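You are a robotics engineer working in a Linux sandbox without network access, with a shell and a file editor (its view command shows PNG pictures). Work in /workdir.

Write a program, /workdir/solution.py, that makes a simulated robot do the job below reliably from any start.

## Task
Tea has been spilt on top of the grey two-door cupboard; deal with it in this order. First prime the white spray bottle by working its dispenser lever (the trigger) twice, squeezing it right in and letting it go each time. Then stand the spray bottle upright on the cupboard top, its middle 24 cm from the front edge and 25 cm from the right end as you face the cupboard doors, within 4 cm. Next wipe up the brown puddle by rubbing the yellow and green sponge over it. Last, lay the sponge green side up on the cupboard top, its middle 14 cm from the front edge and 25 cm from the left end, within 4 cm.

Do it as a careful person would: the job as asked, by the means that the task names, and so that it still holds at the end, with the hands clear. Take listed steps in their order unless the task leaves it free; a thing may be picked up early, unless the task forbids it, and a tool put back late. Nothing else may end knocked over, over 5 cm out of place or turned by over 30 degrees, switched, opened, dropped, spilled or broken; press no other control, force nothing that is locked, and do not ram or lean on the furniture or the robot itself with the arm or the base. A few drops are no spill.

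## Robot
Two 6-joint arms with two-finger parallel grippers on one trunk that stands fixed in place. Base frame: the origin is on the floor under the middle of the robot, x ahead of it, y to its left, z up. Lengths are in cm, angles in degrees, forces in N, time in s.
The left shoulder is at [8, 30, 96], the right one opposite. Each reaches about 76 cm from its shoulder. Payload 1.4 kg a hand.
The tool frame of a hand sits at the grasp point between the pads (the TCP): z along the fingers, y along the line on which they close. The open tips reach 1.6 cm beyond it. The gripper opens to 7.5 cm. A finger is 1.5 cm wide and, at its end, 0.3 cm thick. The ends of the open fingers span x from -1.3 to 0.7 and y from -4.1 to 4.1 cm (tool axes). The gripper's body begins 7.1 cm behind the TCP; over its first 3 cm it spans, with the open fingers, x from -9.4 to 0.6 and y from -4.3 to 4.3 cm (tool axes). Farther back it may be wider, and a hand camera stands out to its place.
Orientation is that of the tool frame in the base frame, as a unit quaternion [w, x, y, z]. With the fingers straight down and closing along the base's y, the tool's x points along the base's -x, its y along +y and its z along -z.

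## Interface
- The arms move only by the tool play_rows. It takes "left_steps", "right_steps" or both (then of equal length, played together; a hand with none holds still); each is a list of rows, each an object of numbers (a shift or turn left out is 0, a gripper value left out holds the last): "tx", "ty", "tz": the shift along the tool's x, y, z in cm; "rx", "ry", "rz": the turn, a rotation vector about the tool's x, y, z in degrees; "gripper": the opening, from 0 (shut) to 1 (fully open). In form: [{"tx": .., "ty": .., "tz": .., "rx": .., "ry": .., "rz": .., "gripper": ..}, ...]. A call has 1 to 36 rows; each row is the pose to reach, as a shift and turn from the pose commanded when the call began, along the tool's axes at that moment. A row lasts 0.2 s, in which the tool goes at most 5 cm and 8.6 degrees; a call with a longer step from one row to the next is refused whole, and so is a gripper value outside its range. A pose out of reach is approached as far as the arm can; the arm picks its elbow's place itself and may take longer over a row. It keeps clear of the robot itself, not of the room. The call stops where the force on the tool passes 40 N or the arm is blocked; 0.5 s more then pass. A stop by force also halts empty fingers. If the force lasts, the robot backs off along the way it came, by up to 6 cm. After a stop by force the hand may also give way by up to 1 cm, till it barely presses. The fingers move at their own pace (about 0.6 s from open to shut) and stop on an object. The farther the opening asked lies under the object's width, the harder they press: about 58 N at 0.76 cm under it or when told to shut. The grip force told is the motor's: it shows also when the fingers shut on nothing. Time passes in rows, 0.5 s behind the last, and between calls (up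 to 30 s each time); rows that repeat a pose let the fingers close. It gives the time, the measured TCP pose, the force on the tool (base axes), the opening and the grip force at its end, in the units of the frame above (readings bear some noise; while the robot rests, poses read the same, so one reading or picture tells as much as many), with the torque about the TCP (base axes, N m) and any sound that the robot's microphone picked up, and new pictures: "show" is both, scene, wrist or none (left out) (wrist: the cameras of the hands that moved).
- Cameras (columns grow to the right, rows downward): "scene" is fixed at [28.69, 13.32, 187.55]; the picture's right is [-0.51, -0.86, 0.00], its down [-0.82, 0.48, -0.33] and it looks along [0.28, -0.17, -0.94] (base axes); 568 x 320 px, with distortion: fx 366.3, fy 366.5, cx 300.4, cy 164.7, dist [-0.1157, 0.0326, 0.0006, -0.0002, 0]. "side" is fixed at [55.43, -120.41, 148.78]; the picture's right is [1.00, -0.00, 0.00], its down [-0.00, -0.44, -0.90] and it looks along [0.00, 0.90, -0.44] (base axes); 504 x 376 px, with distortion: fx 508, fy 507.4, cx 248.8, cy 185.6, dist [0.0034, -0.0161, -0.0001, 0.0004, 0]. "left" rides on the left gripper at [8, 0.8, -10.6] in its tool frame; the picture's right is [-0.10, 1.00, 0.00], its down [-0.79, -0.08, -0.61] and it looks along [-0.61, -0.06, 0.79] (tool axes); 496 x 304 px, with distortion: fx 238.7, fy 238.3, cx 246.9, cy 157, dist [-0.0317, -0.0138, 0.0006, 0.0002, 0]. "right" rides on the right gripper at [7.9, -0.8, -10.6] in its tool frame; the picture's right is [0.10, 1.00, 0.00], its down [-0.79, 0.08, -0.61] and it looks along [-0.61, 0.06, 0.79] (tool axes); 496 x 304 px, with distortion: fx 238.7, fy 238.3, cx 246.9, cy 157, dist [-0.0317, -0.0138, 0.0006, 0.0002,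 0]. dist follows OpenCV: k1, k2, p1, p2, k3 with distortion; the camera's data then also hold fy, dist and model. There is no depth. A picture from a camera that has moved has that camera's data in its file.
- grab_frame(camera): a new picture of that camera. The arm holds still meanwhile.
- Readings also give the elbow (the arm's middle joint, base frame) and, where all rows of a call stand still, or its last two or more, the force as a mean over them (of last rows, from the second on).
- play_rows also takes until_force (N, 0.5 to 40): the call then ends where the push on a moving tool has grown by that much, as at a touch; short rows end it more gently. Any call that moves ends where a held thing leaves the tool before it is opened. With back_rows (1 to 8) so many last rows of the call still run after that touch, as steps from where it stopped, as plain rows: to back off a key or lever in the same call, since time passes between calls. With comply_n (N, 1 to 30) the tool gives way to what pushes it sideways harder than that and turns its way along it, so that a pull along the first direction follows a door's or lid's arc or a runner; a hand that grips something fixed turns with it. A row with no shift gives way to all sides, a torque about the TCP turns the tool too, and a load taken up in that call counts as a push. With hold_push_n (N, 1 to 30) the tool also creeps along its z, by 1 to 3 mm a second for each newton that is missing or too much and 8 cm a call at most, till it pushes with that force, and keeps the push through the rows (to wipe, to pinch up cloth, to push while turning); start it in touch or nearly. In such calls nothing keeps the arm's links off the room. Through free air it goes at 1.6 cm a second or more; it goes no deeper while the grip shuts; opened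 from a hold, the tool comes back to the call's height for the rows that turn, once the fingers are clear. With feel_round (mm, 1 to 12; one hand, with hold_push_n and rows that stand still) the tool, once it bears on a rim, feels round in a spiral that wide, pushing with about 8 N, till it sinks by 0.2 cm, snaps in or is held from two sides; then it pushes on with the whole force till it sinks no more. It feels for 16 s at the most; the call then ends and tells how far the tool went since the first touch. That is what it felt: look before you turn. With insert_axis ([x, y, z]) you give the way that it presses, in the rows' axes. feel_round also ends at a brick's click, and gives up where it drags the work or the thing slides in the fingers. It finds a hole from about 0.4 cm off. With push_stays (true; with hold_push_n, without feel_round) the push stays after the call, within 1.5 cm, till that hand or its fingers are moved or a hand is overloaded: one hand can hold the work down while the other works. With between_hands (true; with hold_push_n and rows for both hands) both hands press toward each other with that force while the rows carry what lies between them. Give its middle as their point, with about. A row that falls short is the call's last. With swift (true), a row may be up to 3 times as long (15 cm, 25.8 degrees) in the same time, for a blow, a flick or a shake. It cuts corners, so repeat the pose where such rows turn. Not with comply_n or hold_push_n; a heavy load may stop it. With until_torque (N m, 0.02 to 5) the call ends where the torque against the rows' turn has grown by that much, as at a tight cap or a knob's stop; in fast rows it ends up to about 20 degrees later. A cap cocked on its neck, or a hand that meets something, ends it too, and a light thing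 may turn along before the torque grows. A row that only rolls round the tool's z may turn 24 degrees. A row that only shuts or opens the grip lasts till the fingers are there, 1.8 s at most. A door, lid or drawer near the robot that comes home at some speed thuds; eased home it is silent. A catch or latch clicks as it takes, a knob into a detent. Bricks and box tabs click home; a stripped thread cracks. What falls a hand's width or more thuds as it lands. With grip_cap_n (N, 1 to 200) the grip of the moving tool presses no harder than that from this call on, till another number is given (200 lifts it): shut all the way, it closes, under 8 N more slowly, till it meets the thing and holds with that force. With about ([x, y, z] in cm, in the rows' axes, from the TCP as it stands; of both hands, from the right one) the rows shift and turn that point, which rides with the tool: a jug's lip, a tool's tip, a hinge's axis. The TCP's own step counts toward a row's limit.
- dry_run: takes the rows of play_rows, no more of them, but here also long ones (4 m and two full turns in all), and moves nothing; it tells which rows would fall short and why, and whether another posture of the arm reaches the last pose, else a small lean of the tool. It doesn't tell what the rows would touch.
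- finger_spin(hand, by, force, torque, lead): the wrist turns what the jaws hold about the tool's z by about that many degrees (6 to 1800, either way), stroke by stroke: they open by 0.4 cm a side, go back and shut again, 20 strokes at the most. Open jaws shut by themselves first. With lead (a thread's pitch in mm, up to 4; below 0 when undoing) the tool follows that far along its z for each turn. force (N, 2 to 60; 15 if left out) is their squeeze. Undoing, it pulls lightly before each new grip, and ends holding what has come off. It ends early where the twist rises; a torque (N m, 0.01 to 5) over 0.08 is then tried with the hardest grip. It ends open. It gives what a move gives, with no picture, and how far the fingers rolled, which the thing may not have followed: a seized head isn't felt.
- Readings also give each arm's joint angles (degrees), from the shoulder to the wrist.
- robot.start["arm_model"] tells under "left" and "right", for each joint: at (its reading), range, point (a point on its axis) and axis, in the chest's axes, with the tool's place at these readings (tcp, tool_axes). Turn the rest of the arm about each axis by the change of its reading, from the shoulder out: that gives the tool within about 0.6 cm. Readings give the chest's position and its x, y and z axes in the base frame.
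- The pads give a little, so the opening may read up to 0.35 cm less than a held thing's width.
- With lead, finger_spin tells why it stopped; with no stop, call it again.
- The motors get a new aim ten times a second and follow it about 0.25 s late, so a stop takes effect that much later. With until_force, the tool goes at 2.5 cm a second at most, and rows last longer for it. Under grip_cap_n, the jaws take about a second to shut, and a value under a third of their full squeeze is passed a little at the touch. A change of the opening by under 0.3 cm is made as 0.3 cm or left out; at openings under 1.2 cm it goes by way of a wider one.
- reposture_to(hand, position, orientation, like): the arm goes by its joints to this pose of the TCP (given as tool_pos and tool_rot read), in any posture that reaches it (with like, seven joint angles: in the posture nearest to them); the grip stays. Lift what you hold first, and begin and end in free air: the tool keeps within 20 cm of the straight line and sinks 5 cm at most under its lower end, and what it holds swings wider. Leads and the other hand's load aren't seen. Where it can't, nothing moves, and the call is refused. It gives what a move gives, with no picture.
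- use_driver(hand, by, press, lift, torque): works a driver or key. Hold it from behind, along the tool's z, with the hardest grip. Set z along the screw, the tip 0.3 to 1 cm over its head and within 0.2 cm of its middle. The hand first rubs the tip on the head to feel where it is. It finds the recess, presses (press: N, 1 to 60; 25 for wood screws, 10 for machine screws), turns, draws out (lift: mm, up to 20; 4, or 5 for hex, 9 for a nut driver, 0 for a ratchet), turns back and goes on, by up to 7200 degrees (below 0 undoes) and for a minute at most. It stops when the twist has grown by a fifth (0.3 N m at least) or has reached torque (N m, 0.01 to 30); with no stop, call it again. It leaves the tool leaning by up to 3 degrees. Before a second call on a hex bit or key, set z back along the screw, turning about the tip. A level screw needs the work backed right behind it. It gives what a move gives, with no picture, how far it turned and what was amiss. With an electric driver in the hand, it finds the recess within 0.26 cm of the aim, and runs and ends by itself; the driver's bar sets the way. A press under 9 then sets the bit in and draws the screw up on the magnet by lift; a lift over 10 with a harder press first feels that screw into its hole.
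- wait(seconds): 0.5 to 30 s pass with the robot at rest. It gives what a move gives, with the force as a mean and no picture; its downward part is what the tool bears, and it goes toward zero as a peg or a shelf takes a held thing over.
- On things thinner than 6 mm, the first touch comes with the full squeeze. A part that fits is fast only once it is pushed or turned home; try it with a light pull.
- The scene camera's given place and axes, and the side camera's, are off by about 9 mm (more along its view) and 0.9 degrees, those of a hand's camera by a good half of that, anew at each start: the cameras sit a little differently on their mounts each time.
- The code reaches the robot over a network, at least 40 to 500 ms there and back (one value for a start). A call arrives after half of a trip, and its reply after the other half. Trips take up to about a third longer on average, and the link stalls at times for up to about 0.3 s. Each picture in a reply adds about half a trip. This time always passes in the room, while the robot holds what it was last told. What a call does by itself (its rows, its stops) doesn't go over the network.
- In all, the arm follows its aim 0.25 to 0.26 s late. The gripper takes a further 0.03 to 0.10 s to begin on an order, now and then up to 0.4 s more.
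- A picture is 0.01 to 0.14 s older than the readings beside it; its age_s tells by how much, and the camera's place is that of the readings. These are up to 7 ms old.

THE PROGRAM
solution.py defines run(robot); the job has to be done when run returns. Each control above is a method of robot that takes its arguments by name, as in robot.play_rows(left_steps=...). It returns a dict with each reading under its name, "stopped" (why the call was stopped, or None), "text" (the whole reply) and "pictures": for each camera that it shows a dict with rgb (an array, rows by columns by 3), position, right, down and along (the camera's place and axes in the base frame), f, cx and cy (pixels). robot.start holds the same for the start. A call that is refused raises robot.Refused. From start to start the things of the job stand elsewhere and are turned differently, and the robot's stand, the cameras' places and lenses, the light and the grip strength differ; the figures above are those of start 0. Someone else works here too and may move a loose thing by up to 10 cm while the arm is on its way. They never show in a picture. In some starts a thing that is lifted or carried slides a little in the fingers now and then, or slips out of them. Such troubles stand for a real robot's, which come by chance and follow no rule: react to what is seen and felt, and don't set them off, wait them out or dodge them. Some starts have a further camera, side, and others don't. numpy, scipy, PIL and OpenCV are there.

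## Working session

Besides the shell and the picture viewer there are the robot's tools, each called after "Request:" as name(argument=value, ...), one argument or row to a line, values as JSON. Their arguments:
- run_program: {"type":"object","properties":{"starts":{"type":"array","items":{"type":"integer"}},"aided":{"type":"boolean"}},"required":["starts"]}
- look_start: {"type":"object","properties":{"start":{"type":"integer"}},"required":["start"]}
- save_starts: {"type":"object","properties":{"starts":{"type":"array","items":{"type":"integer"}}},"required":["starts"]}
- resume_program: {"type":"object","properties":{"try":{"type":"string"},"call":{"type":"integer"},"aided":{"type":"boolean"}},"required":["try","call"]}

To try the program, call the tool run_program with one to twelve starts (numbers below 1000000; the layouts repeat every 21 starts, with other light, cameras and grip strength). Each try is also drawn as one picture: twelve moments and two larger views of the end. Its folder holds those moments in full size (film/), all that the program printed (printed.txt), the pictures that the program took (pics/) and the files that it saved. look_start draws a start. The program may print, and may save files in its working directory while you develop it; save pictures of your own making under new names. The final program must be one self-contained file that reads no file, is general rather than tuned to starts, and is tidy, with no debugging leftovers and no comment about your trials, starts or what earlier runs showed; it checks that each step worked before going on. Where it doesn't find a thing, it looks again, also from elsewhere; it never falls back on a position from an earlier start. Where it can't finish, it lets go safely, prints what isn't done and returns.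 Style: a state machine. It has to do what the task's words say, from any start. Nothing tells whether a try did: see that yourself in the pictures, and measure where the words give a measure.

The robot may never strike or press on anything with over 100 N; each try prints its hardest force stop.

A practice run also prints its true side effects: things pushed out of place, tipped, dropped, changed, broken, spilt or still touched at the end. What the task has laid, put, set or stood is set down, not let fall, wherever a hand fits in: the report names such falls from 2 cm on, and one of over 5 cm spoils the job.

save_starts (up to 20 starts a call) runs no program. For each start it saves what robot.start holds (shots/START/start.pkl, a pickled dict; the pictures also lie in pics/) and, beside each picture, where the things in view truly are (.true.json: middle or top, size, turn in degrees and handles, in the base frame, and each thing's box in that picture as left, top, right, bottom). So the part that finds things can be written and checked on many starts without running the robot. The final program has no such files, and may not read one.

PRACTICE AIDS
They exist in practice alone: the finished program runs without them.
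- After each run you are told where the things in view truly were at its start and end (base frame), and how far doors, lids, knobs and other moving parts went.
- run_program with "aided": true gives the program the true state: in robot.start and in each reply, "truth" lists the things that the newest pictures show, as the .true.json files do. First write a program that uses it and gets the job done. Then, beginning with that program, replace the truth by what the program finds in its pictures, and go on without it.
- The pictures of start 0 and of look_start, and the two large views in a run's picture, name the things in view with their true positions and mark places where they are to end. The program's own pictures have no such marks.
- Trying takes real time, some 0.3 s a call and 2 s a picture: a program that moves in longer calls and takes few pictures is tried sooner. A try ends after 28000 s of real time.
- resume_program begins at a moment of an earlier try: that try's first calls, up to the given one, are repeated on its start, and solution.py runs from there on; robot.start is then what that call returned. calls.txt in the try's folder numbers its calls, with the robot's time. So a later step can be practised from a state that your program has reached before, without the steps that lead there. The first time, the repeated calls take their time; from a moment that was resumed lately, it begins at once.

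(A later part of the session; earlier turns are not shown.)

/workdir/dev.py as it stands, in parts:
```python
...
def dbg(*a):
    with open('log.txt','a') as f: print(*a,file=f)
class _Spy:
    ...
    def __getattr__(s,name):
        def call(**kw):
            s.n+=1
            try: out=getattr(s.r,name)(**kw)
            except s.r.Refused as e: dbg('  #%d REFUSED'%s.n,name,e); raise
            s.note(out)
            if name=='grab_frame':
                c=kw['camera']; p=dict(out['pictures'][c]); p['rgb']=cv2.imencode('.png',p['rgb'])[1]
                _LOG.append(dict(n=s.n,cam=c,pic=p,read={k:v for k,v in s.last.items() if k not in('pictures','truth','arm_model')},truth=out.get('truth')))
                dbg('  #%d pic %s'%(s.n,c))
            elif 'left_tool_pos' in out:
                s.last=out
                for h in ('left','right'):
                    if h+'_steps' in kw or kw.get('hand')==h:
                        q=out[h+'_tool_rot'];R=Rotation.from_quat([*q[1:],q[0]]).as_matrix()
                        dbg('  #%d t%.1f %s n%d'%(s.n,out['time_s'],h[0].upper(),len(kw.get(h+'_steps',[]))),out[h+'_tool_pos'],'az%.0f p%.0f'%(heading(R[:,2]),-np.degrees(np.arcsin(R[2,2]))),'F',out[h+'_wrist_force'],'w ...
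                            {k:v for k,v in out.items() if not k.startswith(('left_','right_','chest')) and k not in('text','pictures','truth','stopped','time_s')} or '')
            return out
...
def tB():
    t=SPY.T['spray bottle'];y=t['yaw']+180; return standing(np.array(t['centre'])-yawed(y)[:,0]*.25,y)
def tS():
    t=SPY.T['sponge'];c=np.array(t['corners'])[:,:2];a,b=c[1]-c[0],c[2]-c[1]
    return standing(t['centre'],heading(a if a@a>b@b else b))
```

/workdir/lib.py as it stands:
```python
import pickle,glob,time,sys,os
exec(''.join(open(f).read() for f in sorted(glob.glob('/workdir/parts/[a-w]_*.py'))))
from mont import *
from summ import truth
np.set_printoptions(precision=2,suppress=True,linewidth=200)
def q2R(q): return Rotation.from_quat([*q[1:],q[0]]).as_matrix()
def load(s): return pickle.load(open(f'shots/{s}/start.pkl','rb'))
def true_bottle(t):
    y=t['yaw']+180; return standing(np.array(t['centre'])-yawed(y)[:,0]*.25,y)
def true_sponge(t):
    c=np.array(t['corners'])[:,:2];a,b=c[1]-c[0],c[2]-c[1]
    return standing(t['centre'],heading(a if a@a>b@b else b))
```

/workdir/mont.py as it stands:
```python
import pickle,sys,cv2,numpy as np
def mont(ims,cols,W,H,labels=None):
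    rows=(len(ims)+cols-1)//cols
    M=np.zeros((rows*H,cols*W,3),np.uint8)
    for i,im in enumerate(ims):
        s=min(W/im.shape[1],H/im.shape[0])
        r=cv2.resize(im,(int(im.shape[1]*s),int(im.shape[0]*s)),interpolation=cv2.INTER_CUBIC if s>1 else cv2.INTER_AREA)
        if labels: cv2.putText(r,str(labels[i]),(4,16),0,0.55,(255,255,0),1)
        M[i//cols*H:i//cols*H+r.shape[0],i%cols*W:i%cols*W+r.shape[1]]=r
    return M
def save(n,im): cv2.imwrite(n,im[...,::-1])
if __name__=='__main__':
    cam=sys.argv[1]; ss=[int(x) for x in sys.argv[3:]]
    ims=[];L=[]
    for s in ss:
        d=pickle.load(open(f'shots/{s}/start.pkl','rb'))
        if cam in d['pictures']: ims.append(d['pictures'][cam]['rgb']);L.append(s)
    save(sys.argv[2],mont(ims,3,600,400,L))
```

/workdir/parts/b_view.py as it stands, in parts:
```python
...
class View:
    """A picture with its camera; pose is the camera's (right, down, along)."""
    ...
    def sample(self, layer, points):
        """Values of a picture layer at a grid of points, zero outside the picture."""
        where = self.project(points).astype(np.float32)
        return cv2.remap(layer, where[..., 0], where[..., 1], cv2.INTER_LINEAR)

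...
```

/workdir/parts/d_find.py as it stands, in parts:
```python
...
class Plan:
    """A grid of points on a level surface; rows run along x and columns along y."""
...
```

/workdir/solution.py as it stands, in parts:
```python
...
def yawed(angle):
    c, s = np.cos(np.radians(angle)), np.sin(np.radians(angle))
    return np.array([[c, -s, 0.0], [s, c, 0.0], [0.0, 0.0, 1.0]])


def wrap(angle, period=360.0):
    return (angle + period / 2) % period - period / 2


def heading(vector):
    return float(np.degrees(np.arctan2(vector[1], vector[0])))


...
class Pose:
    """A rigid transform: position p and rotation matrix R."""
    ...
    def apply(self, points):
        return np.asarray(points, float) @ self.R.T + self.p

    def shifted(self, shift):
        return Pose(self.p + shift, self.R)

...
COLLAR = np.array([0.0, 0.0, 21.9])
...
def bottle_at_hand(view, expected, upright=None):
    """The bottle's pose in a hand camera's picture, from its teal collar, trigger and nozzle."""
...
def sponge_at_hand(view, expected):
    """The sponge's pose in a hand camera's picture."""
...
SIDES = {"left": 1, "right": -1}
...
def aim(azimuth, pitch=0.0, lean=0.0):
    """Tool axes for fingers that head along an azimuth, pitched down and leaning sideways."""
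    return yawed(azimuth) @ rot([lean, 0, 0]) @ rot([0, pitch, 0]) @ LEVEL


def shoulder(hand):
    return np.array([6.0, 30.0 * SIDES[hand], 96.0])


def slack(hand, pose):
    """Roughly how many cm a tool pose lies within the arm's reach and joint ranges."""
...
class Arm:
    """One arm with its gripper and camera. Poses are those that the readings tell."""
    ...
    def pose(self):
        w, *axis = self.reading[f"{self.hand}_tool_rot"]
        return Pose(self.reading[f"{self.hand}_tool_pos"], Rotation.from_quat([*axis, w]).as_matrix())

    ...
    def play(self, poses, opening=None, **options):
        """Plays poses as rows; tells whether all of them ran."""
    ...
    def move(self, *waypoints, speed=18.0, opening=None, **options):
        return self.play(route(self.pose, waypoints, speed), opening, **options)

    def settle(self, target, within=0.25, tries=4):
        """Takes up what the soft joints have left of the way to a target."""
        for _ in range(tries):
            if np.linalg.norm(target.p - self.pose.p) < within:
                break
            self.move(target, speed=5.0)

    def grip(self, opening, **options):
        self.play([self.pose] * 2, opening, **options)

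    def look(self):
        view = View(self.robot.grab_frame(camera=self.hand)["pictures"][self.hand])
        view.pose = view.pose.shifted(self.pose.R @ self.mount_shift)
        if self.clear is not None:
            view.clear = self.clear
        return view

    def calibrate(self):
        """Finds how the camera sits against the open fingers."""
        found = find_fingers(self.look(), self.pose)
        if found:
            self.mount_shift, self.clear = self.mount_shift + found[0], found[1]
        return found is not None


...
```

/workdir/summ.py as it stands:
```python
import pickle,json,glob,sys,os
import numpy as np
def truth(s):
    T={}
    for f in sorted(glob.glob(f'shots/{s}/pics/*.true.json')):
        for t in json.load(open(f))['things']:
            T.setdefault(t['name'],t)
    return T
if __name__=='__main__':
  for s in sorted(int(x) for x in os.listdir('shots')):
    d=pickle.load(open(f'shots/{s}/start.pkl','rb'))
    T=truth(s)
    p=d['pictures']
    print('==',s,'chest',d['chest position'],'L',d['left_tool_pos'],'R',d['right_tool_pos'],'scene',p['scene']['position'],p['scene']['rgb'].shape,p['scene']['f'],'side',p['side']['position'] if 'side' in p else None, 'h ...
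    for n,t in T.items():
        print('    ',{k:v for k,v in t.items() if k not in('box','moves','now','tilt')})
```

```bash
cd /workdir && sed -e "s/'name.*'centre'//; s/'size.*'yaw'//; s/'foot.*//" runs/006_start0/log.txt | grep -v pic; for s in 10 4; do sed -e "s/'name.*'centre'//; s/'size.*'yaw'//; s/'foot.*//" runs/006_start$s/log.txt | grep -v pic | grep -B1 trigger | sed 's/.*\] w/w/' | paste - - ; done
cat > vl.py <<'E'
import sys,pickle,cv2,glob
from mont import *
def getlog(d):
    L=pickle.load(open(d+'/log.pkl','rb'))
    for e in L:
        if e['pic']['rgb'].ndim<3: e['pic']['rgb']=cv2.imdecode(e['pic']['rgb'],1)
    return L
if __name__=='__main__':
    L=getlog(sorted(glob.glob('runs/*_start'+sys.argv[1]))[-1] if sys.argv[1].isdigit() else sys.argv[1]); ns=[int(x) for x in sys.argv[2:]]
    L=[e for e in L if not ns or e['n'] in ns]
    c=1 if len(L)==1 else 2 if len(L) in(2,4) else 3
    W=[0,700,500,400][c]
    save('v/l.png',mont([e['pic']['rgb'] for e in L],c,W,int(W*.62),[e['n'] for e in L]))
E
grep pic runs/006_start0/log.txt | tr -d '\n'
```

```text
  #1 t3.6 L n15 [41.12, 35.81, 107.95] az0 p0 F [1.5, 0.3, 3.2] w 7.49 0.1   {"left joints allow a turn about the tool's z of": [110.0, -110.0]}
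True [-0.78 -0.41  1.2 ]
  #3 t7.7 R n15 [41.04, -36.09, 108.08] az-0 p0 F [1.8, 0.2, 3.0] w 7.49 0.0   {"right joints allow a turn about the tool's z of": [110.0, -110.0]}
True [ 0.61  0.14 -0.86]
choice 5 left
  #6 t10.6 L n7 [48.16, 27.06, 99.81] az-31 p-0 F [-5.3, 0.1, 1.0] w 7.49 0.1   {"left joints allow a turn about the tool's z of": [110.0, -110.0]}
fit [ 58.85  18.24 102.83] 56.71687980291958 3.8825246940071065 0.9914717045192186
  #8 t13.0 L n6 [53.11, 23.37, 101.46] az-34 p-1 F [-3.9, 0.0, 0.0] w 7.49 0.1   {"left joints allow a turn about the tool's z of": [110.0, -110.0]}
  #9 t14.0 L n1 [53.28, 23.43, 100.86] az-34 p0 F [-3.3, -0.2, 0.6] w 7.49 0.0   {"left joints allow a turn about the tool's z of": [110.0, -110.0]}
fit [ 58.93  18.35 102.69] 56.673179468911215 3.735150033387161 0.9935980560021909
  #11 t15.6 L n2 [56.11, 21.93, 100.87] az-33 p-0 F [-3.9, 0.3, -0.5] w 7.49 0.0   {"left joints allow a turn about the tool's z of": [110.0, -110.0]}
fit [ 59.02  18.3  102.67] 56.85137261694609 4.017949085741458 0.9876727125166721
  #13 t17.8 L n5 [59.39, 19.9, 100.89] az-33 p-0 F [-4.5, 0.8, -0.1] w 7.49 0.0   {"left joints allow a turn about the tool's z of": [110.0, -110.0]}
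fit [ 59.18  18.24 102.59] 57.22386296727922 4.154228569125786 0.9749551068620358
  #15 t19.7 L n2 [59.37, 19.87, 100.9] az-33 p-0 F [-3.9, 0.7, 1.4] w 6.24 1.8   {"left joints allow a turn about the tool's z of": [110.0, -110.0]}
trigger -0.0 {: [60.2, 18.3, 93.5], : -121.0, 'tilt': 0, 
  #17 t21.4 L n2 [59.28, 19.76, 100.81] az-34 p0 F [-3.9, 1.0, 0.1] w 5.68 7.2   {"left joints allow a turn about the tool's z of": [110.0, -110.0]}
trigger 9.2 {: [60.3, 18.4, 93.5], : -121.0, 'tilt': 0, 
  #19 t23.2 L n2 [59.26, 19.66, 100.77] az-34 p0 F [-2.5, -0.3, 0.7] w 5.21 10.1   {"left joints allow a turn about the tool's z of": [110.0, -110.0], 'heard': 'click'}
trigger 16.2 {: [60.4, 18.5, 93.5], : -121.0, 'tilt': 0, 
  #21 t25.4 L n2 [59.22, 19.64, 100.74] az-34 p0 F [-4.2, 0.4, 0.4] w 4.95 17.3   {"left joints allow a turn about the tool's z of": [110.0, -110.0]}
trigger 20.0 {: [60.4, 18.5, 93.5], : -121.0, 'tilt': 0, 
  #23 t27.0 L n2 [59.11, 19.33, 100.75] az-34 p0 F [-2.3, -1.2, 1.1] w 4.79 48.1   {"left joints allow a turn about the tool's z of": [110.0, -110.0]}
trigger 20.0 {: [60.4, 18.3, 93.6], : -122.0, 'tilt': 2, 
  #25 t28.6 L n2 [59.11, 19.32, 100.75] az-34 p0 F [-3.0, -1.1, 1.5] w 4.79 48.0   {"left joints allow a turn about the tool's z of": [110.0, -110.0]}
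trigger 20.0 {: [60.4, 18.3, 93.6], : -122.0, 'tilt': 2, 
  #27 t30.7 L n2 [59.31, 19.65, 100.77] az-34 p0 F [-3.9, 0.4, 1.6] w 7.46 0.1   {"left joints allow a turn about the tool's z of": [110.0, -110.0]}
trigger -0.0 {: [60.3, 18.3, 93.5], : -121.0, 'tilt': 0, 
  #29 t32.9 L n2 [59.31, 19.63, 100.7] az-33 p0 F [-4.4, -0.7, 0.8] w 4.95 57.7   {"left joints allow a turn about the tool's z of": [110.0, -110.0], 'heard': 'click'}
trigger 20.0 {: [60.4, 18.5, 93.5], : -120.0, 'tilt': 0, 
  #31 t35.5 L n2 [59.35, 19.66, 100.75] az-33 p0 F [0.3, -0.6, 0.4] w 7.49 0.2   {"left joints allow a turn about the tool's z of": [110.0, -110.0]}
trigger -0.0 {: [60.2, 18.0, 93.5], : -120.0, 'tilt': 0, 
time_s: 35.5
left_tool_pos: [59.35, 19.66, 100.75]
left_tool_rot: [0.675, 0.195, 0.681, -0.207]
left_wrist_force: [0.3, -0.6, 0.4]
left_mean force: [-0.24, 0.21, 0.08]
left_ft_torque: [-0.04, -0.03, 0.02]
left_width: 7.49
left_finger_force: 0.2
left_joint angles: [1.7, 22.2, 0.0, 118.7, -50.8, 58.7, 1.0]
left_elbow: [18.0, 29.62, 120.38]
right_tool_pos: [41.03, -36.1, 108.08]
right_tool_rot: [0.704, 0.002, 0.71, -0.004]
right_wrist_force: [2.5, 0.9, 1.6]
right_mean force: [2.32, 0.13, 1.73]
right_ft_torque: [0.01, 0.07, -0.02]
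right_width: 7.49
right_finger_force: 0.0
right_joint angles: [-17.9, -33.8, 0.0, 149.7, -25.4, 72.5, -0.3]
right_elbow: [-6.1, -26.1, 117.91]
left joints allow a turn about the tool's z of: [110.0, -110.0]
chest position: [-0.0, -0.02, 96.0]
chest axes: [[1.0, 0.0, 0.0], [0.0, 1.0, 0.0], [0.0, 0.0, 1.0]]
  #33 t37.6 L n5 [53.11, 24.18, 100.17] az-33 p1 F [3.9, -0.6, -0.6] w 7.49 0.0   {"left joints allow a turn about the tool's z of": [110.0, -110.0]}
w 6.31 6.7   {"left joints allow a turn about the tool's z of": [110.0, -110.0]}	trigger -0.0 {: [60.2, 17.6, 93.5], : -91.0, 'tilt': 0, 
w 5.78 10.8   {"left joints allow a turn about the tool's z of": [110.0, -110.0], 'heard': 'click'}	trigger 9.8 {: [60.2, 17.7, 93.5], : -91.0, 'tilt': 0, 
w 5.21 54.9  stopped in row 2 (left hand): the held thing left the tool; the commanded pose is now the measured one {"left joints allow a turn about the tool's z of": [110.0, -110.0], 'stopped in row 2 (left hand)': 'the held thing left the tool; the commanded pose is now the measured one'}	trigger 20.0 {: [60.2, 17.8, 93.5], : -91.0, 'tilt': 0, 
w 5.21 54.7   {"left joints allow a turn about the tool's z of": [110.0, -110.0]}	trigger 20.0 {: [60.2, 17.8, 93.5], : -91.0, 'tilt': 0, 
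w 5.21 54.4   {"left joints allow a turn about the tool's z of": [110.0, -110.0]}	trigger 20.0 {: [60.2, 17.8, 93.5], : -91.0, 'tilt': 0, 
w 5.21 54.4   {"left joints allow a turn about the tool's z of": [110.0, -110.0]}	trigger 20.0 {: [60.2, 17.8, 93.5], : -91.0, 'tilt': 0, 
w 7.49 0.1   {"left joints allow a turn about the tool's z of": [110.0, -110.0]}	trigger -0.0 {: [60.3, 17.5, 93.5], : -91.0, 'tilt': 0, 
w 5.18 57.3   {"left joints allow a turn about the tool's z of": [110.0, -110.0], 'heard': 'click'}	trigger 20.0 {: [60.2, 17.8, 93.5], : -91.0, 'tilt': 0, 
w 7.49 0.1   {"left joints allow a turn about the tool's z of": [110.0, -110.0]}	trigger -0.0 {: [60.2, 17.5, 93.5], : -92.0, 'tilt': 0, 
w 6.2 0.0   {"left joints allow a turn about the tool's z of": [110.0, -110.0]}	trigger -0.0 {: [62.4, 14.9, 93.5], : -133.0, 'tilt': 0, 
w 5.82 5.8   {"left joints allow a turn about the tool's z of": [110.0, -110.0]}	trigger 5.3 {: [62.4, 14.9, 93.5], : -133.0, 'tilt': 0, 
w 5.18 8.7  stopped in row 2 (left hand): the held thing left the tool; the commanded pose is now the measured one {"left joints allow a turn about the tool's z of": [110.0, -110.0], 'heard': 'click', 'stopped in row 2 (left hand)': 'the held thing left the tool; the commanded pose is now the measured one'}	trigger 15.0 {: [62.5, 15.0, 93.5], : -133.0, 'tilt': 0, 
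w 4.82 8.5   {"left joints allow a turn about the tool's z of": [110.0, -110.0]}	trigger 18.4 {: [62.6, 15.0, 93.5], : -134.0, 'tilt': 0, 
w 4.63 33.8   {"left joints allow a turn about the tool's z of": [110.0, -110.0]}	trigger 20.0 {: [62.6, 15.0, 93.5], : -134.0, 'tilt': 0, 
w 4.56 50.1   {"left joints allow a turn about the tool's z of": [110.0, -110.0]}	trigger 20.0 {: [62.6, 15.0, 93.5], : -135.0, 'tilt': 0, 
w 7.48 0.0   {"left joints allow a turn about the tool's z of": [110.0, -110.0]}	trigger -0.0 {: [62.4, 14.7, 93.5], : -135.0, 'tilt': 0, 
w 4.49 52.8   {"left joints allow a turn about the tool's z of": [110.0, -110.0], 'heard': 'click'}	trigger 20.0 {: [62.6, 14.9, 93.5], : -135.0, 'tilt': 0, 
w 7.5 0.0   {"left joints allow a turn about the tool's z of": [110.0, -110.0]}	trigger -0.0 {: [62.4, 14.7, 93.5], : -134.0, 'tilt': 0, 
  #2 pic left  #4 pic right  #5 pic scene  #7 pic left  #10 pic left  #12 pic left  #14 pic left  #16 pic left  #18 pic left  #20 pic left  #22 pic left  #24 pic left  #26 pic left  #28 pic left  #30 pic left  #32 pic left
```

```bash
cd /workdir && sed -i "s/k.startswith(('left_','right_','chest'))/k.startswith(('left','right','chest','stopped'))/" dev.py
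python vl.py 0 7 14 30 32
```

```text
(no output)
```

View /workdir/v/l.png

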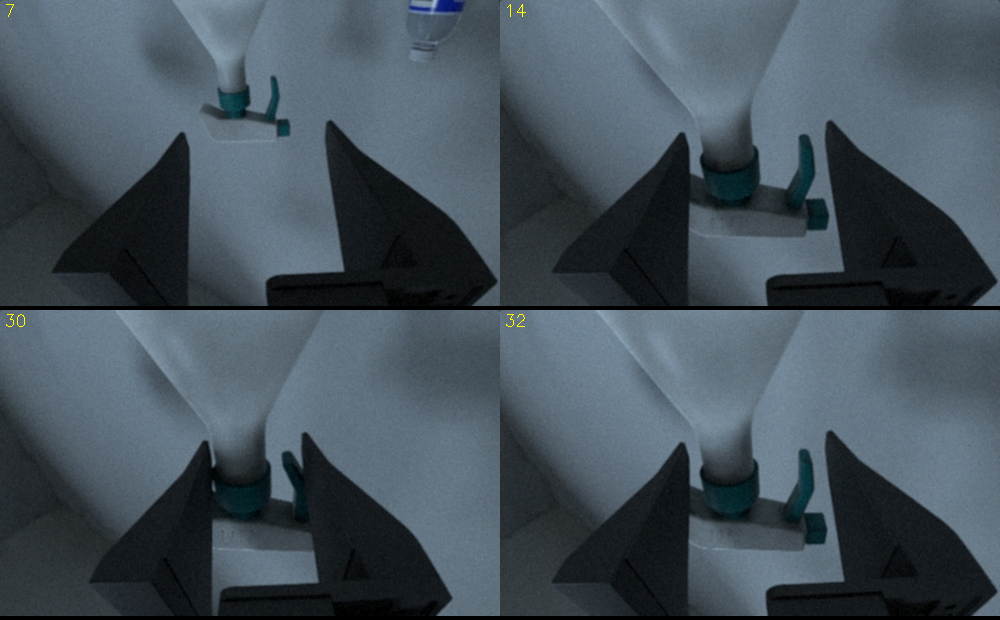

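```bash
cd /workdir && cat > p2.py <<'E'
def run(robot):
    A={h:Arm(robot,h) for h in SIDES}
    PK={h:Pose([41,36*SIDES[h],108],aim(0,0)) for h in SIDES}
    for h,a in A.items():
        a.move(PK[h]); dbg(a.calibrate(),a.mount_shift)
    robot.grab_frame(camera='scene'); B=tB(); c=np.array(SPY.T['supply cupboard top']['top'])
    a=A['right']; back=lambda P,d:P@Pose([0,0,-d])
    R=aim(heading(B.p-shoulder('right')),-10); f=R[:,2]
    G=lambda B:Pose(B.p+[0,0,19.0]-.2*f,R)
    a.move(Pose([45,-15,105],R),back(G(B),14))
    for d in (6,0):
        m=bottle_at_hand(a.look(),B); dbg('fit',m.pose.apply(COLLAR),m.pose.yaw,m.pose.tilt,m.quality)
        B=Pose(m.pose.apply(COLLAR)-COLLAR,yawed(m.pose.yaw))
        a.move(back(G(B),d),speed=8); a.settle(back(G(B),d))
    tb=lambda:dbg('   B',[SPY.T['spray bottle'][k] for k in('centre','yaw','tilt','foot_top_z')],SPY.T.get('spray bottle trigger',{}).get('now'))
    a.grip(0); a.look(); tb()
    g=a.pose; up=g.shifted([0,0,2]); a.move(up,speed=5); a.look(); tb(); a.settle(up); a.look(); tb()
    goal=c+[3,-15,0]; R=aim(heading(goal-shoulder('right')),-10); T=Pose([*goal[:2],up.p[2]],R)
    a.move(T,speed=10); a.settle(T); a.look(); tb()
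    a.move(T.shifted([0,0,-5]),speed=2.5,until_force=12); a.look(); tb()
    a.grip(7.5); a.look(); tb()
    a.move(back(a.pose,12)); robot.grab_frame(camera='scene'); S=tS()
    rad=heading(S.p-shoulder('right')); az=rad+wrap(S.yaw-rad,180)
    P=Pose(S.p+[0,0,2.2],aim(az,55)); a.move(P.shifted([-4,0,12]),P.shifted([0,0,5.5]))
    m=sponge_at_hand(a.look(),S); S=m.pose; dbg('fit',S.p,S.yaw,S.tilt,m.quality)
    P=Pose(S.p+[0,0,2.2],aim(rad+wrap(S.yaw-rad,180),55)); a.move(P.shifted([0,0,4])); a.settle(P.shifted([0,0,4])); a.move(P,speed=6); a.settle(P)
    ts=lambda:dbg('   S',SPY.T['sponge']['centre'],SPY.T['sponge']['top_z'])
    a.look(); a.grip(0); a.look(); ts(); g=a.pose
    a.move(g.shifted([0,0,3])); pud=c+[-7,-1.5,0]; R=aim(20,47)
    st=Pose([pud[0]-2,pud[1]-8,g.p[2]+2.5],R); dbg('slack',slack('right',st),slack('right',st.shifted([4,12,-2]))); a.move(st); a.settle(st); a.look(); robot.grab_frame(camera='scene'); ts()
    a.move(st.shifted([0,0,-5]),speed=2.5,until_force=8); robot.grab_frame(camera='scene'); ts()
    for k,dx in enumerate((0,0,4,0,-2,0)):
        a.move(a.pose.shifted([dx,0,0]),a.pose.shifted([dx,13*(-1)**k,0]),speed=8); robot.grab_frame(camera='scene'); ts()
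    a.move(a.pose.shifted([0,-5,5])); robot.grab_frame(camera='scene')
E
cat parts/[a-w]_*.py p2.py dev.py > solution.py
```

```text
(no output)
```

Request:
run_program(
  starts=[12,13],
  aided=true,
)

```text
start 12: the program ran to its end; ended at 95 s after 65 calls; force stops 0; side effects: sponge is still touched; picture: runs/007_start12/film.png
truly, at the start (base frame, cm): spray bottle trigger middle [63.5, 11.1, 102.5], turned to -0.0 degrees (shut 0.0, open 20.0); spray bottle middle [60.5, 8.9, 93.5], turned -145.0 degrees; supply cupboard top top [69.8, -5.0, 80.0], turned -90.0 degrees; sponge middle [59.3, -24.0, 81.6]; mug middle [78.0, -38.0, 84.7], turned 180.0 degrees; filled water bottle middle [82.8, 30.0, 91.0], turned -180.0 degrees
truly, at the end (base frame, cm): spray bottle trigger middle [75.7, -19.4, 102.5], turned to -0.0 degrees (shut 0.0, open 20.0); spray bottle middle [72.1, -20.0, 93.5], turned -170.0 degrees; supply cupboard top top [69.8, -5.0, 80.0], turned -90.0 degrees; sponge middle [64.2, -17.1, 84.8]; mug middle [78.0, -38.0, 84.7], turned 180.0 degrees; bottle cap middle [82.8, 30.0, 101.6], turned 180.0 degrees
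truly, parts that move: spray bottle trigger turns from 0 (shut) to 20 (open) degrees: -0 at the start, -0 to -0 on the way, -0 at the end; right supply cupboard door turns from 0 (shut) to 108 (open) degrees: 0 at the start, 0 to 0 on the way, 0 at the end

start 13: the program ran to its end; ended at 97 s after 62 calls; force stops 0; side effects: sponge is still touched; picture: runs/007_start13/film.png
truly, at the start (base frame, cm): spray bottle trigger middle [58.0, 3.6, 102.5], turned to -0.0 degrees (shut 0.0, open 20.0); spray bottle middle [54.4, 2.9, 93.5], turned -169.0 degrees; supply cupboard top top [69.8, -10.0, 80.0], turned -90.0 degrees; sponge middle [58.1, -37.9, 81.6]; mug middle [78.0, -43.0, 84.7], turned 180.0 degrees; filled water bottle middle [82.8, 25.0, 91.0], turned -180.0 degrees
truly, at the end (base frame, cm): spray bottle trigger middle [78.0, -25.7, 102.5], turned to -0.0 degrees (shut 0.0, open 20.0); spray bottle middle [74.5, -24.4, 93.5], turned 160.0 degrees; supply cupboard top top [69.8, -10.0, 80.0], turned -90.0 degrees; sponge middle [64.3, -23.4, 84.4]; mug middle [78.0, -43.0, 84.7], turned 180.0 degrees; bottle cap middle [82.8, 25.0, 101.6], turned 180.0 degrees
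truly, parts that move: spray bottle trigger turns from 0 (shut) to 20 (open) degrees: -0 at the start, -0 to -0 on the way, -0 at the end; right supply cupboard door turns from 0 (shut) to 108 (open) degrees: 0 at the start, 0 to 0 on the way, 0 at the end
```

```bash
cd /workdir && grep -v pic runs/007_start12/log.txt | tail -n +5; grep 'pic scene' runs/007_start12/log.txt | tr -d '\n'; grep -v pic runs/007_start13/log.txt | sed -n '13,32p'; python - <<'E'
from lib import *
from vl import getlog
ims=[];lab=[]
for s in (12,13):
    c=truth(s)['supply cupboard top']['top']
    for e in getlog(f'runs/007_start{s}'):
        if e['cam']=='scene':
            v=View(e['pic']); ims.append(np.clip(v.sample(v.image,Plan((c[0]-20,c[1]-16),(c[0]+8,c[1]+12),cell=.15).points)[::-1,::-1]*150,0,255).astype(np.uint8).copy());lab.append(e['n'])
save('v/l.png',mont(ims,6,186,186,lab))
E
```

```text
  #6 t12.7 R n14 [48.82, 0.3, 96.94] az36 p-10 F [-2.4, -3.1, 2.7] w 7.49 0.1   
fit [ 60.9    8.99 101.85] 42.888296452780374 1.345610666770433 0.9968351185854193
  #8 t15.6 R n8 [55.89, 5.51, 98.4] az36 p-11 F [-3.3, -2.8, 2.1] w 7.49 0.1   
  #9 t16.6 R n1 [55.91, 5.53, 97.86] az35 p-10 F [-2.7, -2.2, 0.9] w 7.49 0.1   
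fit [ 61.02   9.34 102.38] 47.59033516384371 2.346088852852428 0.9891687237361532
  #11 t19.2 R n6 [60.96, 9.16, 99.4] az36 p-10 F [-8.0, -5.9, 2.1] w 7.49 0.0   
  #12 t21.0 R n2 [61.04, 9.16, 99.09] az36 p-9 F [-3.6, -2.4, 0.4] w 3.22 57.5   
   B [[60.5, 8.9, 93.5], -145.0, 0, [80.0, 107.0]] -0.0
  #14 t23.0 R n2 [61.1, 9.26, 99.2] az36 p-8 F [-3.6, -2.7, -2.3] w 3.22 57.0   
   B [[60.6, 9.0, 93.5], -145.0, 1, [80.0, 107.1]] -0.0
  #16 t24.7 R n2 [61.07, 9.19, 99.26] az36 p-6 F [-3.1, -2.9, -4.3] w 3.22 57.1   
  #17 t25.9 R n2 [61.06, 9.18, 99.34] az36 p-6 F [4.7, 3.2, -5.4] w 3.22 57.0   
  #18 t27.1 R n2 [61.02, 9.13, 99.43] az36 p-6 F [5.7, 3.3, -7.3] w 3.22 56.4   
  #19 t28.4 R n2 [60.87, 9.03, 99.5] az35 p-6 F [7.2, 5.1, -9.5] w 3.22 57.2   
   B [[60.5, 8.9, 93.5], -145.0, 0, [80.0, 107.0]] -0.0
  #21 t33.2 R n18 [71.98, -19.82, 99.27] az7 p-7 F [-1.5, 0.3, -7.0] w 3.22 57.1   
  #22 t35.1 R n5 [72.72, -20.31, 99.36] az8 p-7 F [-10.7, -0.6, -6.9] w 3.22 57.0   
  #23 t36.4 R n2 [72.76, -20.05, 99.92] az8 p-8 F [-6.7, -1.0, -9.3] w 3.22 57.2   
  #24 t37.6 R n2 [72.75, -20.02, 100.44] az9 p-9 F [1.6, 0.1, -10.8] w 3.22 56.8   
  #25 t38.7 R n1 [72.77, -20.09, 100.52] az9 p-9 F [5.8, 0.5, -11.2] w 3.22 56.4   
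   B [[72.6, -20.0, 94.6], -172.0, 3, [80.9, 108.4]] -0.0
  #27 t40.9 R n11 [72.7, -20.04, 98.82] az9 p-6 F [0.1, 0.3, 1.1] w 3.22 56.9 {'until_force': 12} stopped in row 4 (right hand): the force on the tool changed by as much as was asked; the commanded pose now lies on the row's line, as far along as the tool got 
   B [[72.2, -20.0, 93.5], -172.0, 0, [80.0, 107.0]] -0.0
  #29 t43.1 R n2 [72.76, -20.04, 99.83] az9 p-8 F [-0.6, 0.1, -0.4] w 7.44 0.2   
   B [[72.1, -19.9, 93.5], -172.0, 0, [80.0, 107.0]] -0.0
  #31 t45.6 R n6 [61.25, -21.62, 97.9] az9 p-9 F [5.4, 1.0, -4.0] w 7.44 0.0   
  #33 t49.7 R n14 [58.85, -23.98, 88.59] az5 p54 F [-7.8, 0.3, 0.0] w 7.44 0.0   
fit [ 58.79 -24.38  80.07] 5.289170781833275 3.0180194736916186 0.9985852718429689
  #35 t51.4 R n1 [59.48, -24.33, 86.88] az5 p54 F [-1.6, 0.3, 2.2] w 7.44 0.0   
  #36 t52.4 R n1 [58.81, -24.41, 85.97] az5 p55 F [2.8, 1.6, 0.5] w 7.44 0.1   
  #37 t53.4 R n1 [58.72, -24.4, 85.85] az6 p56 F [1.6, 1.0, -0.4] w 7.44 0.1   
  #38 t54.5 R n1 [58.61, -24.41, 85.69] az6 p56 F [3.6, 0.4, -2.0] w 7.44 0.0   
  #39 t55.5 R n1 [58.57, -24.42, 85.89] az6 p56 F [-3.2, 0.1, -2.6] w 7.44 0.1   
  #40 t57.5 R n6 [59.28, -24.41, 84.04] az5 p53 F [0.1, -0.5, 2.3] w 7.44 0.1   
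  #41 t58.8 R n2 [58.85, -24.32, 82.24] az5 p55 F [3.1, 0.4, 2.1] w 7.44 0.0   
  #43 t62.0 R n2 [59.33, -24.32, 82.7] az5 p53 F [-0.7, 0.6, 2.8] w 1.32 53.1   
   S [59.7, -24.3, 81.9] 83.9
  #45 t63.8 R n1 [58.44, -24.45, 83.58] az5 p56 F [6.9, 0.3, -2.2] w 1.3 50.9   
slack 8.675642202605054 1.2220782701773274
  #46 t65.6 R n5 [60.73, -14.96, 86.08] az19 p47 F [0.7, -0.8, 0.4] w 0.79 23.3   
  #47 t66.7 R n1 [60.71, -14.51, 85.13] az20 p47 F [-2.2, -2.0, 1.0] w 0.79 23.6   
   S [61.3, -14.0, 83.2] 85.9
  #50 t70.5 R n12 [62.33, -14.0, 84.06] az20 p43 F [2.3, -0.1, 0.4] w 0.79 22.3 {'until_force': 8} stopped in row 10 (right hand): the force on the tool changed by as much as was asked; the commanded pose now lies on the row's line, as far along as the tool got 
   S [62.9, -13.4, 82.1] 84.7
  #52 t74.0 R n11 [62.21, -1.29, 84.44] az20 p43 F [-1.4, -1.9, 0.2] w 0.79 22.9   
   S [62.9, -0.9, 82.3] 85.0
  #54 t77.6 R n11 [62.48, -13.2, 83.99] az21 p43 F [5.5, 3.0, 1.0] w 0.77 22.0   
   S [63.0, -12.2, 82.1] 84.6
  #56 t81.5 R n13 [66.33, -1.42, 84.41] az20 p43 F [-8.0, -3.9, 0.7] w 0.79 22.2   
   S [67.1, -1.0, 82.2] 85.0
  #58 t85.0 R n11 [66.55, -13.07, 83.95] az21 p42 F [-1.3, 0.9, 0.5] w 0.77 22.3   
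   S [67.1, -12.0, 82.1] 84.6
  #60 t88.8 R n12 [64.93, -1.5, 84.32] az19 p42 F [-3.0, -3.3, 2.4] w 0.79 22.7   
   S [65.7, -1.2, 82.2] 84.9
  #62 t92.3 R n11 [64.94, -12.89, 83.91] az21 p42 F [5.8, 2.9, 0.2] w 0.77 22.1   
   S [65.4, -11.7, 82.1] 84.5
  #64 t94.0 R n2 [63.85, -18.25, 86.91] az22 p45 F [4.6, 2.3, -3.8] w 0.77 22.5   
  #5 pic scene  #32 pic scene  #49 pic scene  #51 pic scene  #53 pic scene  #55 pic scene  #57 pic scene  #59 pic scene  #61 pic scene  #63 pic scene  #65 pic scene  #14 t23.6 R n2 [52.93, 2.84, 99.96] az34 p-8 F [3.1, 2.6, -5.1] w 3.0 52.8   
   B [[54.3, 3.1, 93.5], -171.0, 0, [80.0, 107.0]] -0.0
  #16 t25.6 R n2 [52.89, 2.8, 100.02] az34 p-7 F [-0.3, 0.0, -4.0] w 3.0 53.0   
  #17 t27.1 R n2 [52.92, 2.75, 100.13] az34 p-7 F [-1.1, -1.6, -4.1] w 3.0 52.9   
  #18 t28.4 R n2 [52.89, 2.75, 100.23] az34 p-7 F [2.6, 1.0, -7.9] w 3.0 53.4   
  #19 t29.7 R n2 [52.86, 2.79, 100.31] az33 p-7 F [4.6, 2.0, -9.2] w 3.0 53.0   
   B [[54.2, 3.0, 93.5], -171.0, 1, [80.0, 107.1]] -0.0
  #21 t35.3 R n20 [72.42, -24.51, 100.55] az4 p-7 F [-7.7, -0.4, -5.2] w 2.98 52.7   
  #22 t36.6 R n2 [72.82, -25.09, 100.47] az4 p-8 F [-8.1, -0.1, -3.6] w 2.98 52.9   
  #23 t38.0 R n2 [72.82, -25.11, 100.81] az4 p-8 F [-4.6, 0.0, -7.2] w 2.98 53.0   
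  #24 t39.1 R n1 [72.83, -25.07, 101.32] az4 p-9 F [-2.9, -0.3, -8.1] w 2.98 53.3   
  #25 t40.2 R n1 [72.83, -25.03, 101.4] az4 p-10 F [-1.3, 0.7, -6.8] w 2.98 52.7   
   B [[74.6, -24.6, 94.4], 160.0, 2, [80.7, 108.0]] -0.0
  #27 t42.7 R n12 [72.88, -24.97, 99.99] az4 p-8 F [2.0, 0.2, -1.7] w 3.0 52.9 {'until_force': 12} stopped in row 5 (right hand): the force on the tool changed by as much as was asked; the commanded pose now lies on the row's line, as far along as the tool got 
   B [[74.5, -24.6, 93.5], 160.0, 1, [80.0, 107.0]] -0.0
  #29 t45.0 R n2 [72.9, -25.0, 100.33] az4 p-9 F [2.4, 1.4, -0.8] w 7.48 0.0   
   B [[74.5, -24.4, 93.5], 160.0, 0, [80.0, 107.0]] -0.0
  #31 t47.8 R n6 [61.32, -25.93, 98.76] az4 p-9 F [5.9, -0.1, -2.8] w 7.48 0.1   
  #33 t52.1 R n14 [57.64, -38.0, 88.63] az26 p54 F [-5.7, 0.5, -0.8] w 7.48 0.1   
fit [ 58.15 -38.48  80.85] 29.516836223462906 2.7548026987482066 0.9987202564967078
```

View /workdir/v/l.png

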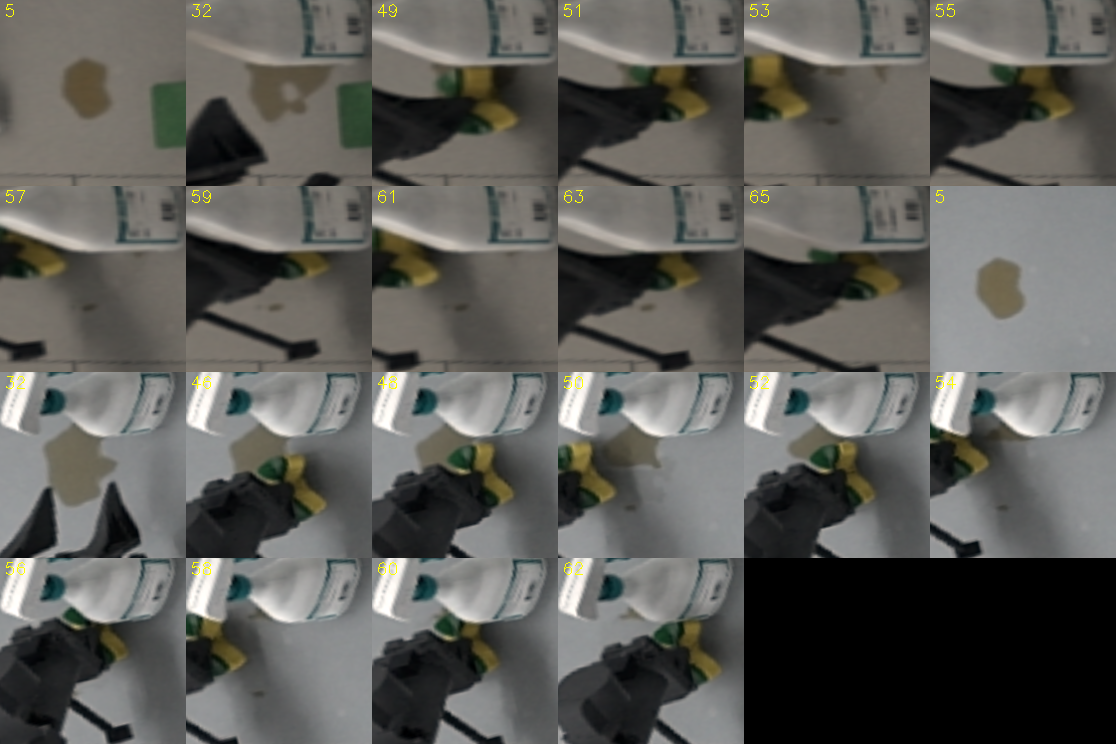

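```bash
cd /workdir && ls runs/007_start12; sed -n '12,27p' runs/007_start12/calls.txt | cut -c1-400; python - <<'E'
from lib import *
from vl import getlog
for e in getlog('runs/007_start12'):
    if e['n'] in (13,15,20,26,28,30): r=e['read']; print(e['n'],r['right_tool_pos'],r['right_joint angles'],r['right_ft_torque'],r['right_wrist_force'],[l for l in r['text'].split('\n') if not l.startswith(('left','right_','chest','time','right j'))])
E
```

```text
calls.txt
film
film.png
log.pkl
log.txt
pics
printed.txt
solution.py
12 21.0 s play_rows
13 21.3 s grab_frame
14 23.0 s play_rows
15 23.3 s grab_frame
16 24.7 s play_rows
17 25.9 s play_rows
18 27.1 s play_rows
19 28.4 s play_rows
20 28.7 s grab_frame
21 33.2 s play_rows
22 35.1 s play_rows
23 36.4 s play_rows
24 37.6 s play_rows
25 38.7 s play_rows
26 39.0 s grab_frame
27 40.9 s play_rows
13 [61.04, 9.16, 99.09] [35.4, 49.0, 0.0, 87.6, -55.7, 89.8, -0.1] [0.07, -0.13, -0.04] [-3.6, -2.4, 0.4] []
15 [61.1, 9.26, 99.2] [35.4, 48.4, 0.0, 86.9, -53.0, 89.8, -0.2] [0.18, -0.18, 0.01] [-3.6, -2.7, -2.3] []
20 [60.87, 9.03, 99.5] [35.4, 46.9, 0.0, 87.6, -50.9, 89.9, -0.2] [0.06, -0.05, 0.03] [7.2, 5.1, -9.5] []
26 [72.77, -20.09, 100.52] [8.4, 47.4, 0.0, 87.3, -54.2, 89.8, -0.4] [0.03, 0.04, 0.0] [5.8, 0.5, -11.2] []
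28 [72.7, -20.04, 98.82] [8.4, 47.7, 0.0, 87.4, -51.4, 89.7, -0.4] [-0.03, 0.11, -0.05] [0.1, 0.3, 1.1] ["stopped in row 4 (right hand): the force on the tool changed by as much as was asked; the commanded pose now lies on the row's line, as far along as the tool got"]
30 [72.76, -20.04, 99.83] [8.4, 47.7, 0.0, 87.4, -53.7, 89.6, -0.3] [-0.06, 0.1, -0.01] [-0.6, 0.1, -0.4] []
```

```bash
cd /workdir && cat > p3.py <<'E'
def run(robot):
    a=Arm(robot,'right')
    def st(dz,tot):
        a.play([a.pose.shifted([0,0,dz])]*3); r=a.reading; a.look(); t=SPY.T['spray bottle']
        dbg('>>',tot,r['right_tool_pos'],r['right_joint angles'][1:5],r.get('right_mean force'),t['foot_top_z'],t['tilt'])
    tot=0
    for dz in [1]*6+[2]*3+[0,0]+[-2]*3+[-1]*7:
        tot+=dz; st(dz,tot)
E
cat parts/[a-w]_*.py p3.py dev.py > solution.py
```

```text
(no output)
```

Request:
resume_program(
  try="007_start12",
  call=12,
  aided=true,
)

```text
start 12: the program ran to its end; ended at 61 s after 42 calls; force stops 0; side effects: spray is still touched; sponge was laid on the spill, not wiped over it; picture: runs/008_start12/film.png
truly, at the start (base frame, cm): spray bottle trigger middle [63.5, 11.1, 102.5], turned to -0.0 degrees (shut 0.0, open 20.0); spray bottle middle [60.5, 8.9, 93.5], turned -145.0 degrees; supply cupboard top top [69.8, -5.0, 80.0], turned -90.0 degrees; sponge middle [59.3, -24.0, 81.6]; mug middle [78.0, -38.0, 84.7], turned 180.0 degrees; filled water bottle middle [82.8, 30.0, 91.0], turned -180.0 degrees
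truly, at the end (base frame, cm): spray bottle trigger middle [64.2, 11.6, 102.5], turned to -0.0 degrees (shut 0.0, open 20.0); spray bottle middle [61.2, 9.6, 93.5], turned -145.0 degrees; supply cupboard top top [69.8, -5.0, 80.0], turned -90.0 degrees; sponge middle [59.3, -24.0, 81.6]; bottle cap middle [82.8, 30.0, 101.6], turned 180.0 degrees; filled water bottle middle [82.8, 30.0, 91.0], turned -180.0 degrees
truly, parts that move: spray bottle trigger turns from 0 (shut) to 20 (open) degrees: -0 at the start, -0 to -0 on the way, -0 at the end
```

```bash
cd /workdir && grep '>>' $(ls -d runs/*start12* | tail -1)/log.txt
```

```text
>> 1 [61.09, 9.22, 99.16] [49.0, 0.0, 87.2, -54.9] [-2.59, -2.34, -2.34] [80.0, 107.0] 0
>> 2 [61.17, 9.27, 99.19] [48.7, 0.0, 86.8, -53.6] [-1.16, -1.09, -3.89] [80.0, 107.1] 1
>> 3 [61.08, 9.25, 99.24] [47.8, 0.0, 86.5, -50.7] [-0.68, -1.22, -4.22] [80.0, 107.1] 1
>> 4 [61.07, 9.22, 99.28] [47.0, 0.0, 86.1, -48.0] [-0.44, -0.84, -5.34] [80.0, 107.1] 1
>> 5 [61.01, 9.14, 99.33] [46.3, 0.0, 85.9, -45.7] [-0.45, -0.9, -5.94] [80.0, 107.1] 1
>> 6 [60.89, 9.05, 99.31] [45.5, 0.0, 85.9, -43.5] [2.28, 1.66, -6.32] [80.0, 107.0] 0
>> 8 [60.61, 8.85, 99.39] [43.9, 0.0, 85.5, -38.8] [-0.17, -0.59, -8.53] [80.0, 107.0] 0
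>> 10 [60.26, 8.59, 99.46] [42.4, 0.0, 85.0, -33.7] [0.26, -0.25, -9.5] [80.0, 107.0] 0
>> 12 [59.84, 8.43, 99.68] [40.9, 0.0, 84.4, -28.9] [-0.36, -1.0, -11.31] [79.9, 107.3] 2
>> 12 [59.84, 8.43, 99.68] [40.9, 0.0, 84.4, -28.9] [0.08, -0.87, -10.35] [79.9, 107.3] 2
>> 12 [59.84, 8.43, 99.68] [40.9, 0.0, 84.4, -28.9] [-0.08, -0.83, -10.3] [79.9, 107.3] 2
>> 10 [59.88, 8.48, 99.73] [41.0, 0.0, 84.4, -29.4] [-0.14, -0.59, -5.03] [80.1, 107.4] 2
>> 8 [60.39, 8.77, 99.35] [42.8, 0.0, 84.3, -33.3] [-7.54, -5.6, -4.24] [80.0, 107.0] 0
>> 6 [60.8, 9.15, 99.28] [44.6, 0.0, 84.3, -38.0] [-3.76, -3.44, -1.8] [80.0, 107.0] 0
>> 5 [60.98, 9.3, 99.24] [45.6, 0.0, 84.3, -40.5] [-4.32, -3.38, -1.18] [80.0, 107.0] 0
>> 4 [61.17, 9.42, 99.2] [46.5, 0.0, 84.2, -43.0] [-5.45, -4.22, -0.61] [80.0, 107.0] 0
>> 3 [61.34, 9.55, 99.19] [47.5, 0.0, 84.2, -45.5] [-6.72, -5.07, -0.26] [80.0, 107.0] 0
>> 2 [61.47, 9.65, 99.16] [48.5, 0.0, 84.2, -47.9] [-7.26, -5.45, 0.73] [80.0, 107.0] 0
>> 1 [61.57, 9.77, 99.15] [49.5, 0.0, 84.1, -50.4] [-5.75, -4.55, 1.63] [80.0, 107.0] 0
>> 0 [61.68, 9.79, 99.09] [50.4, 0.0, 84.1, -53.0] [-5.55, -4.13, 2.33] [80.0, 107.0] 0
>> -1 [61.7, 9.88, 99.07] [51.2, 0.0, 84.1, -55.0] [-5.33, -3.97, 3.67] [80.0, 107.0] 0
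```

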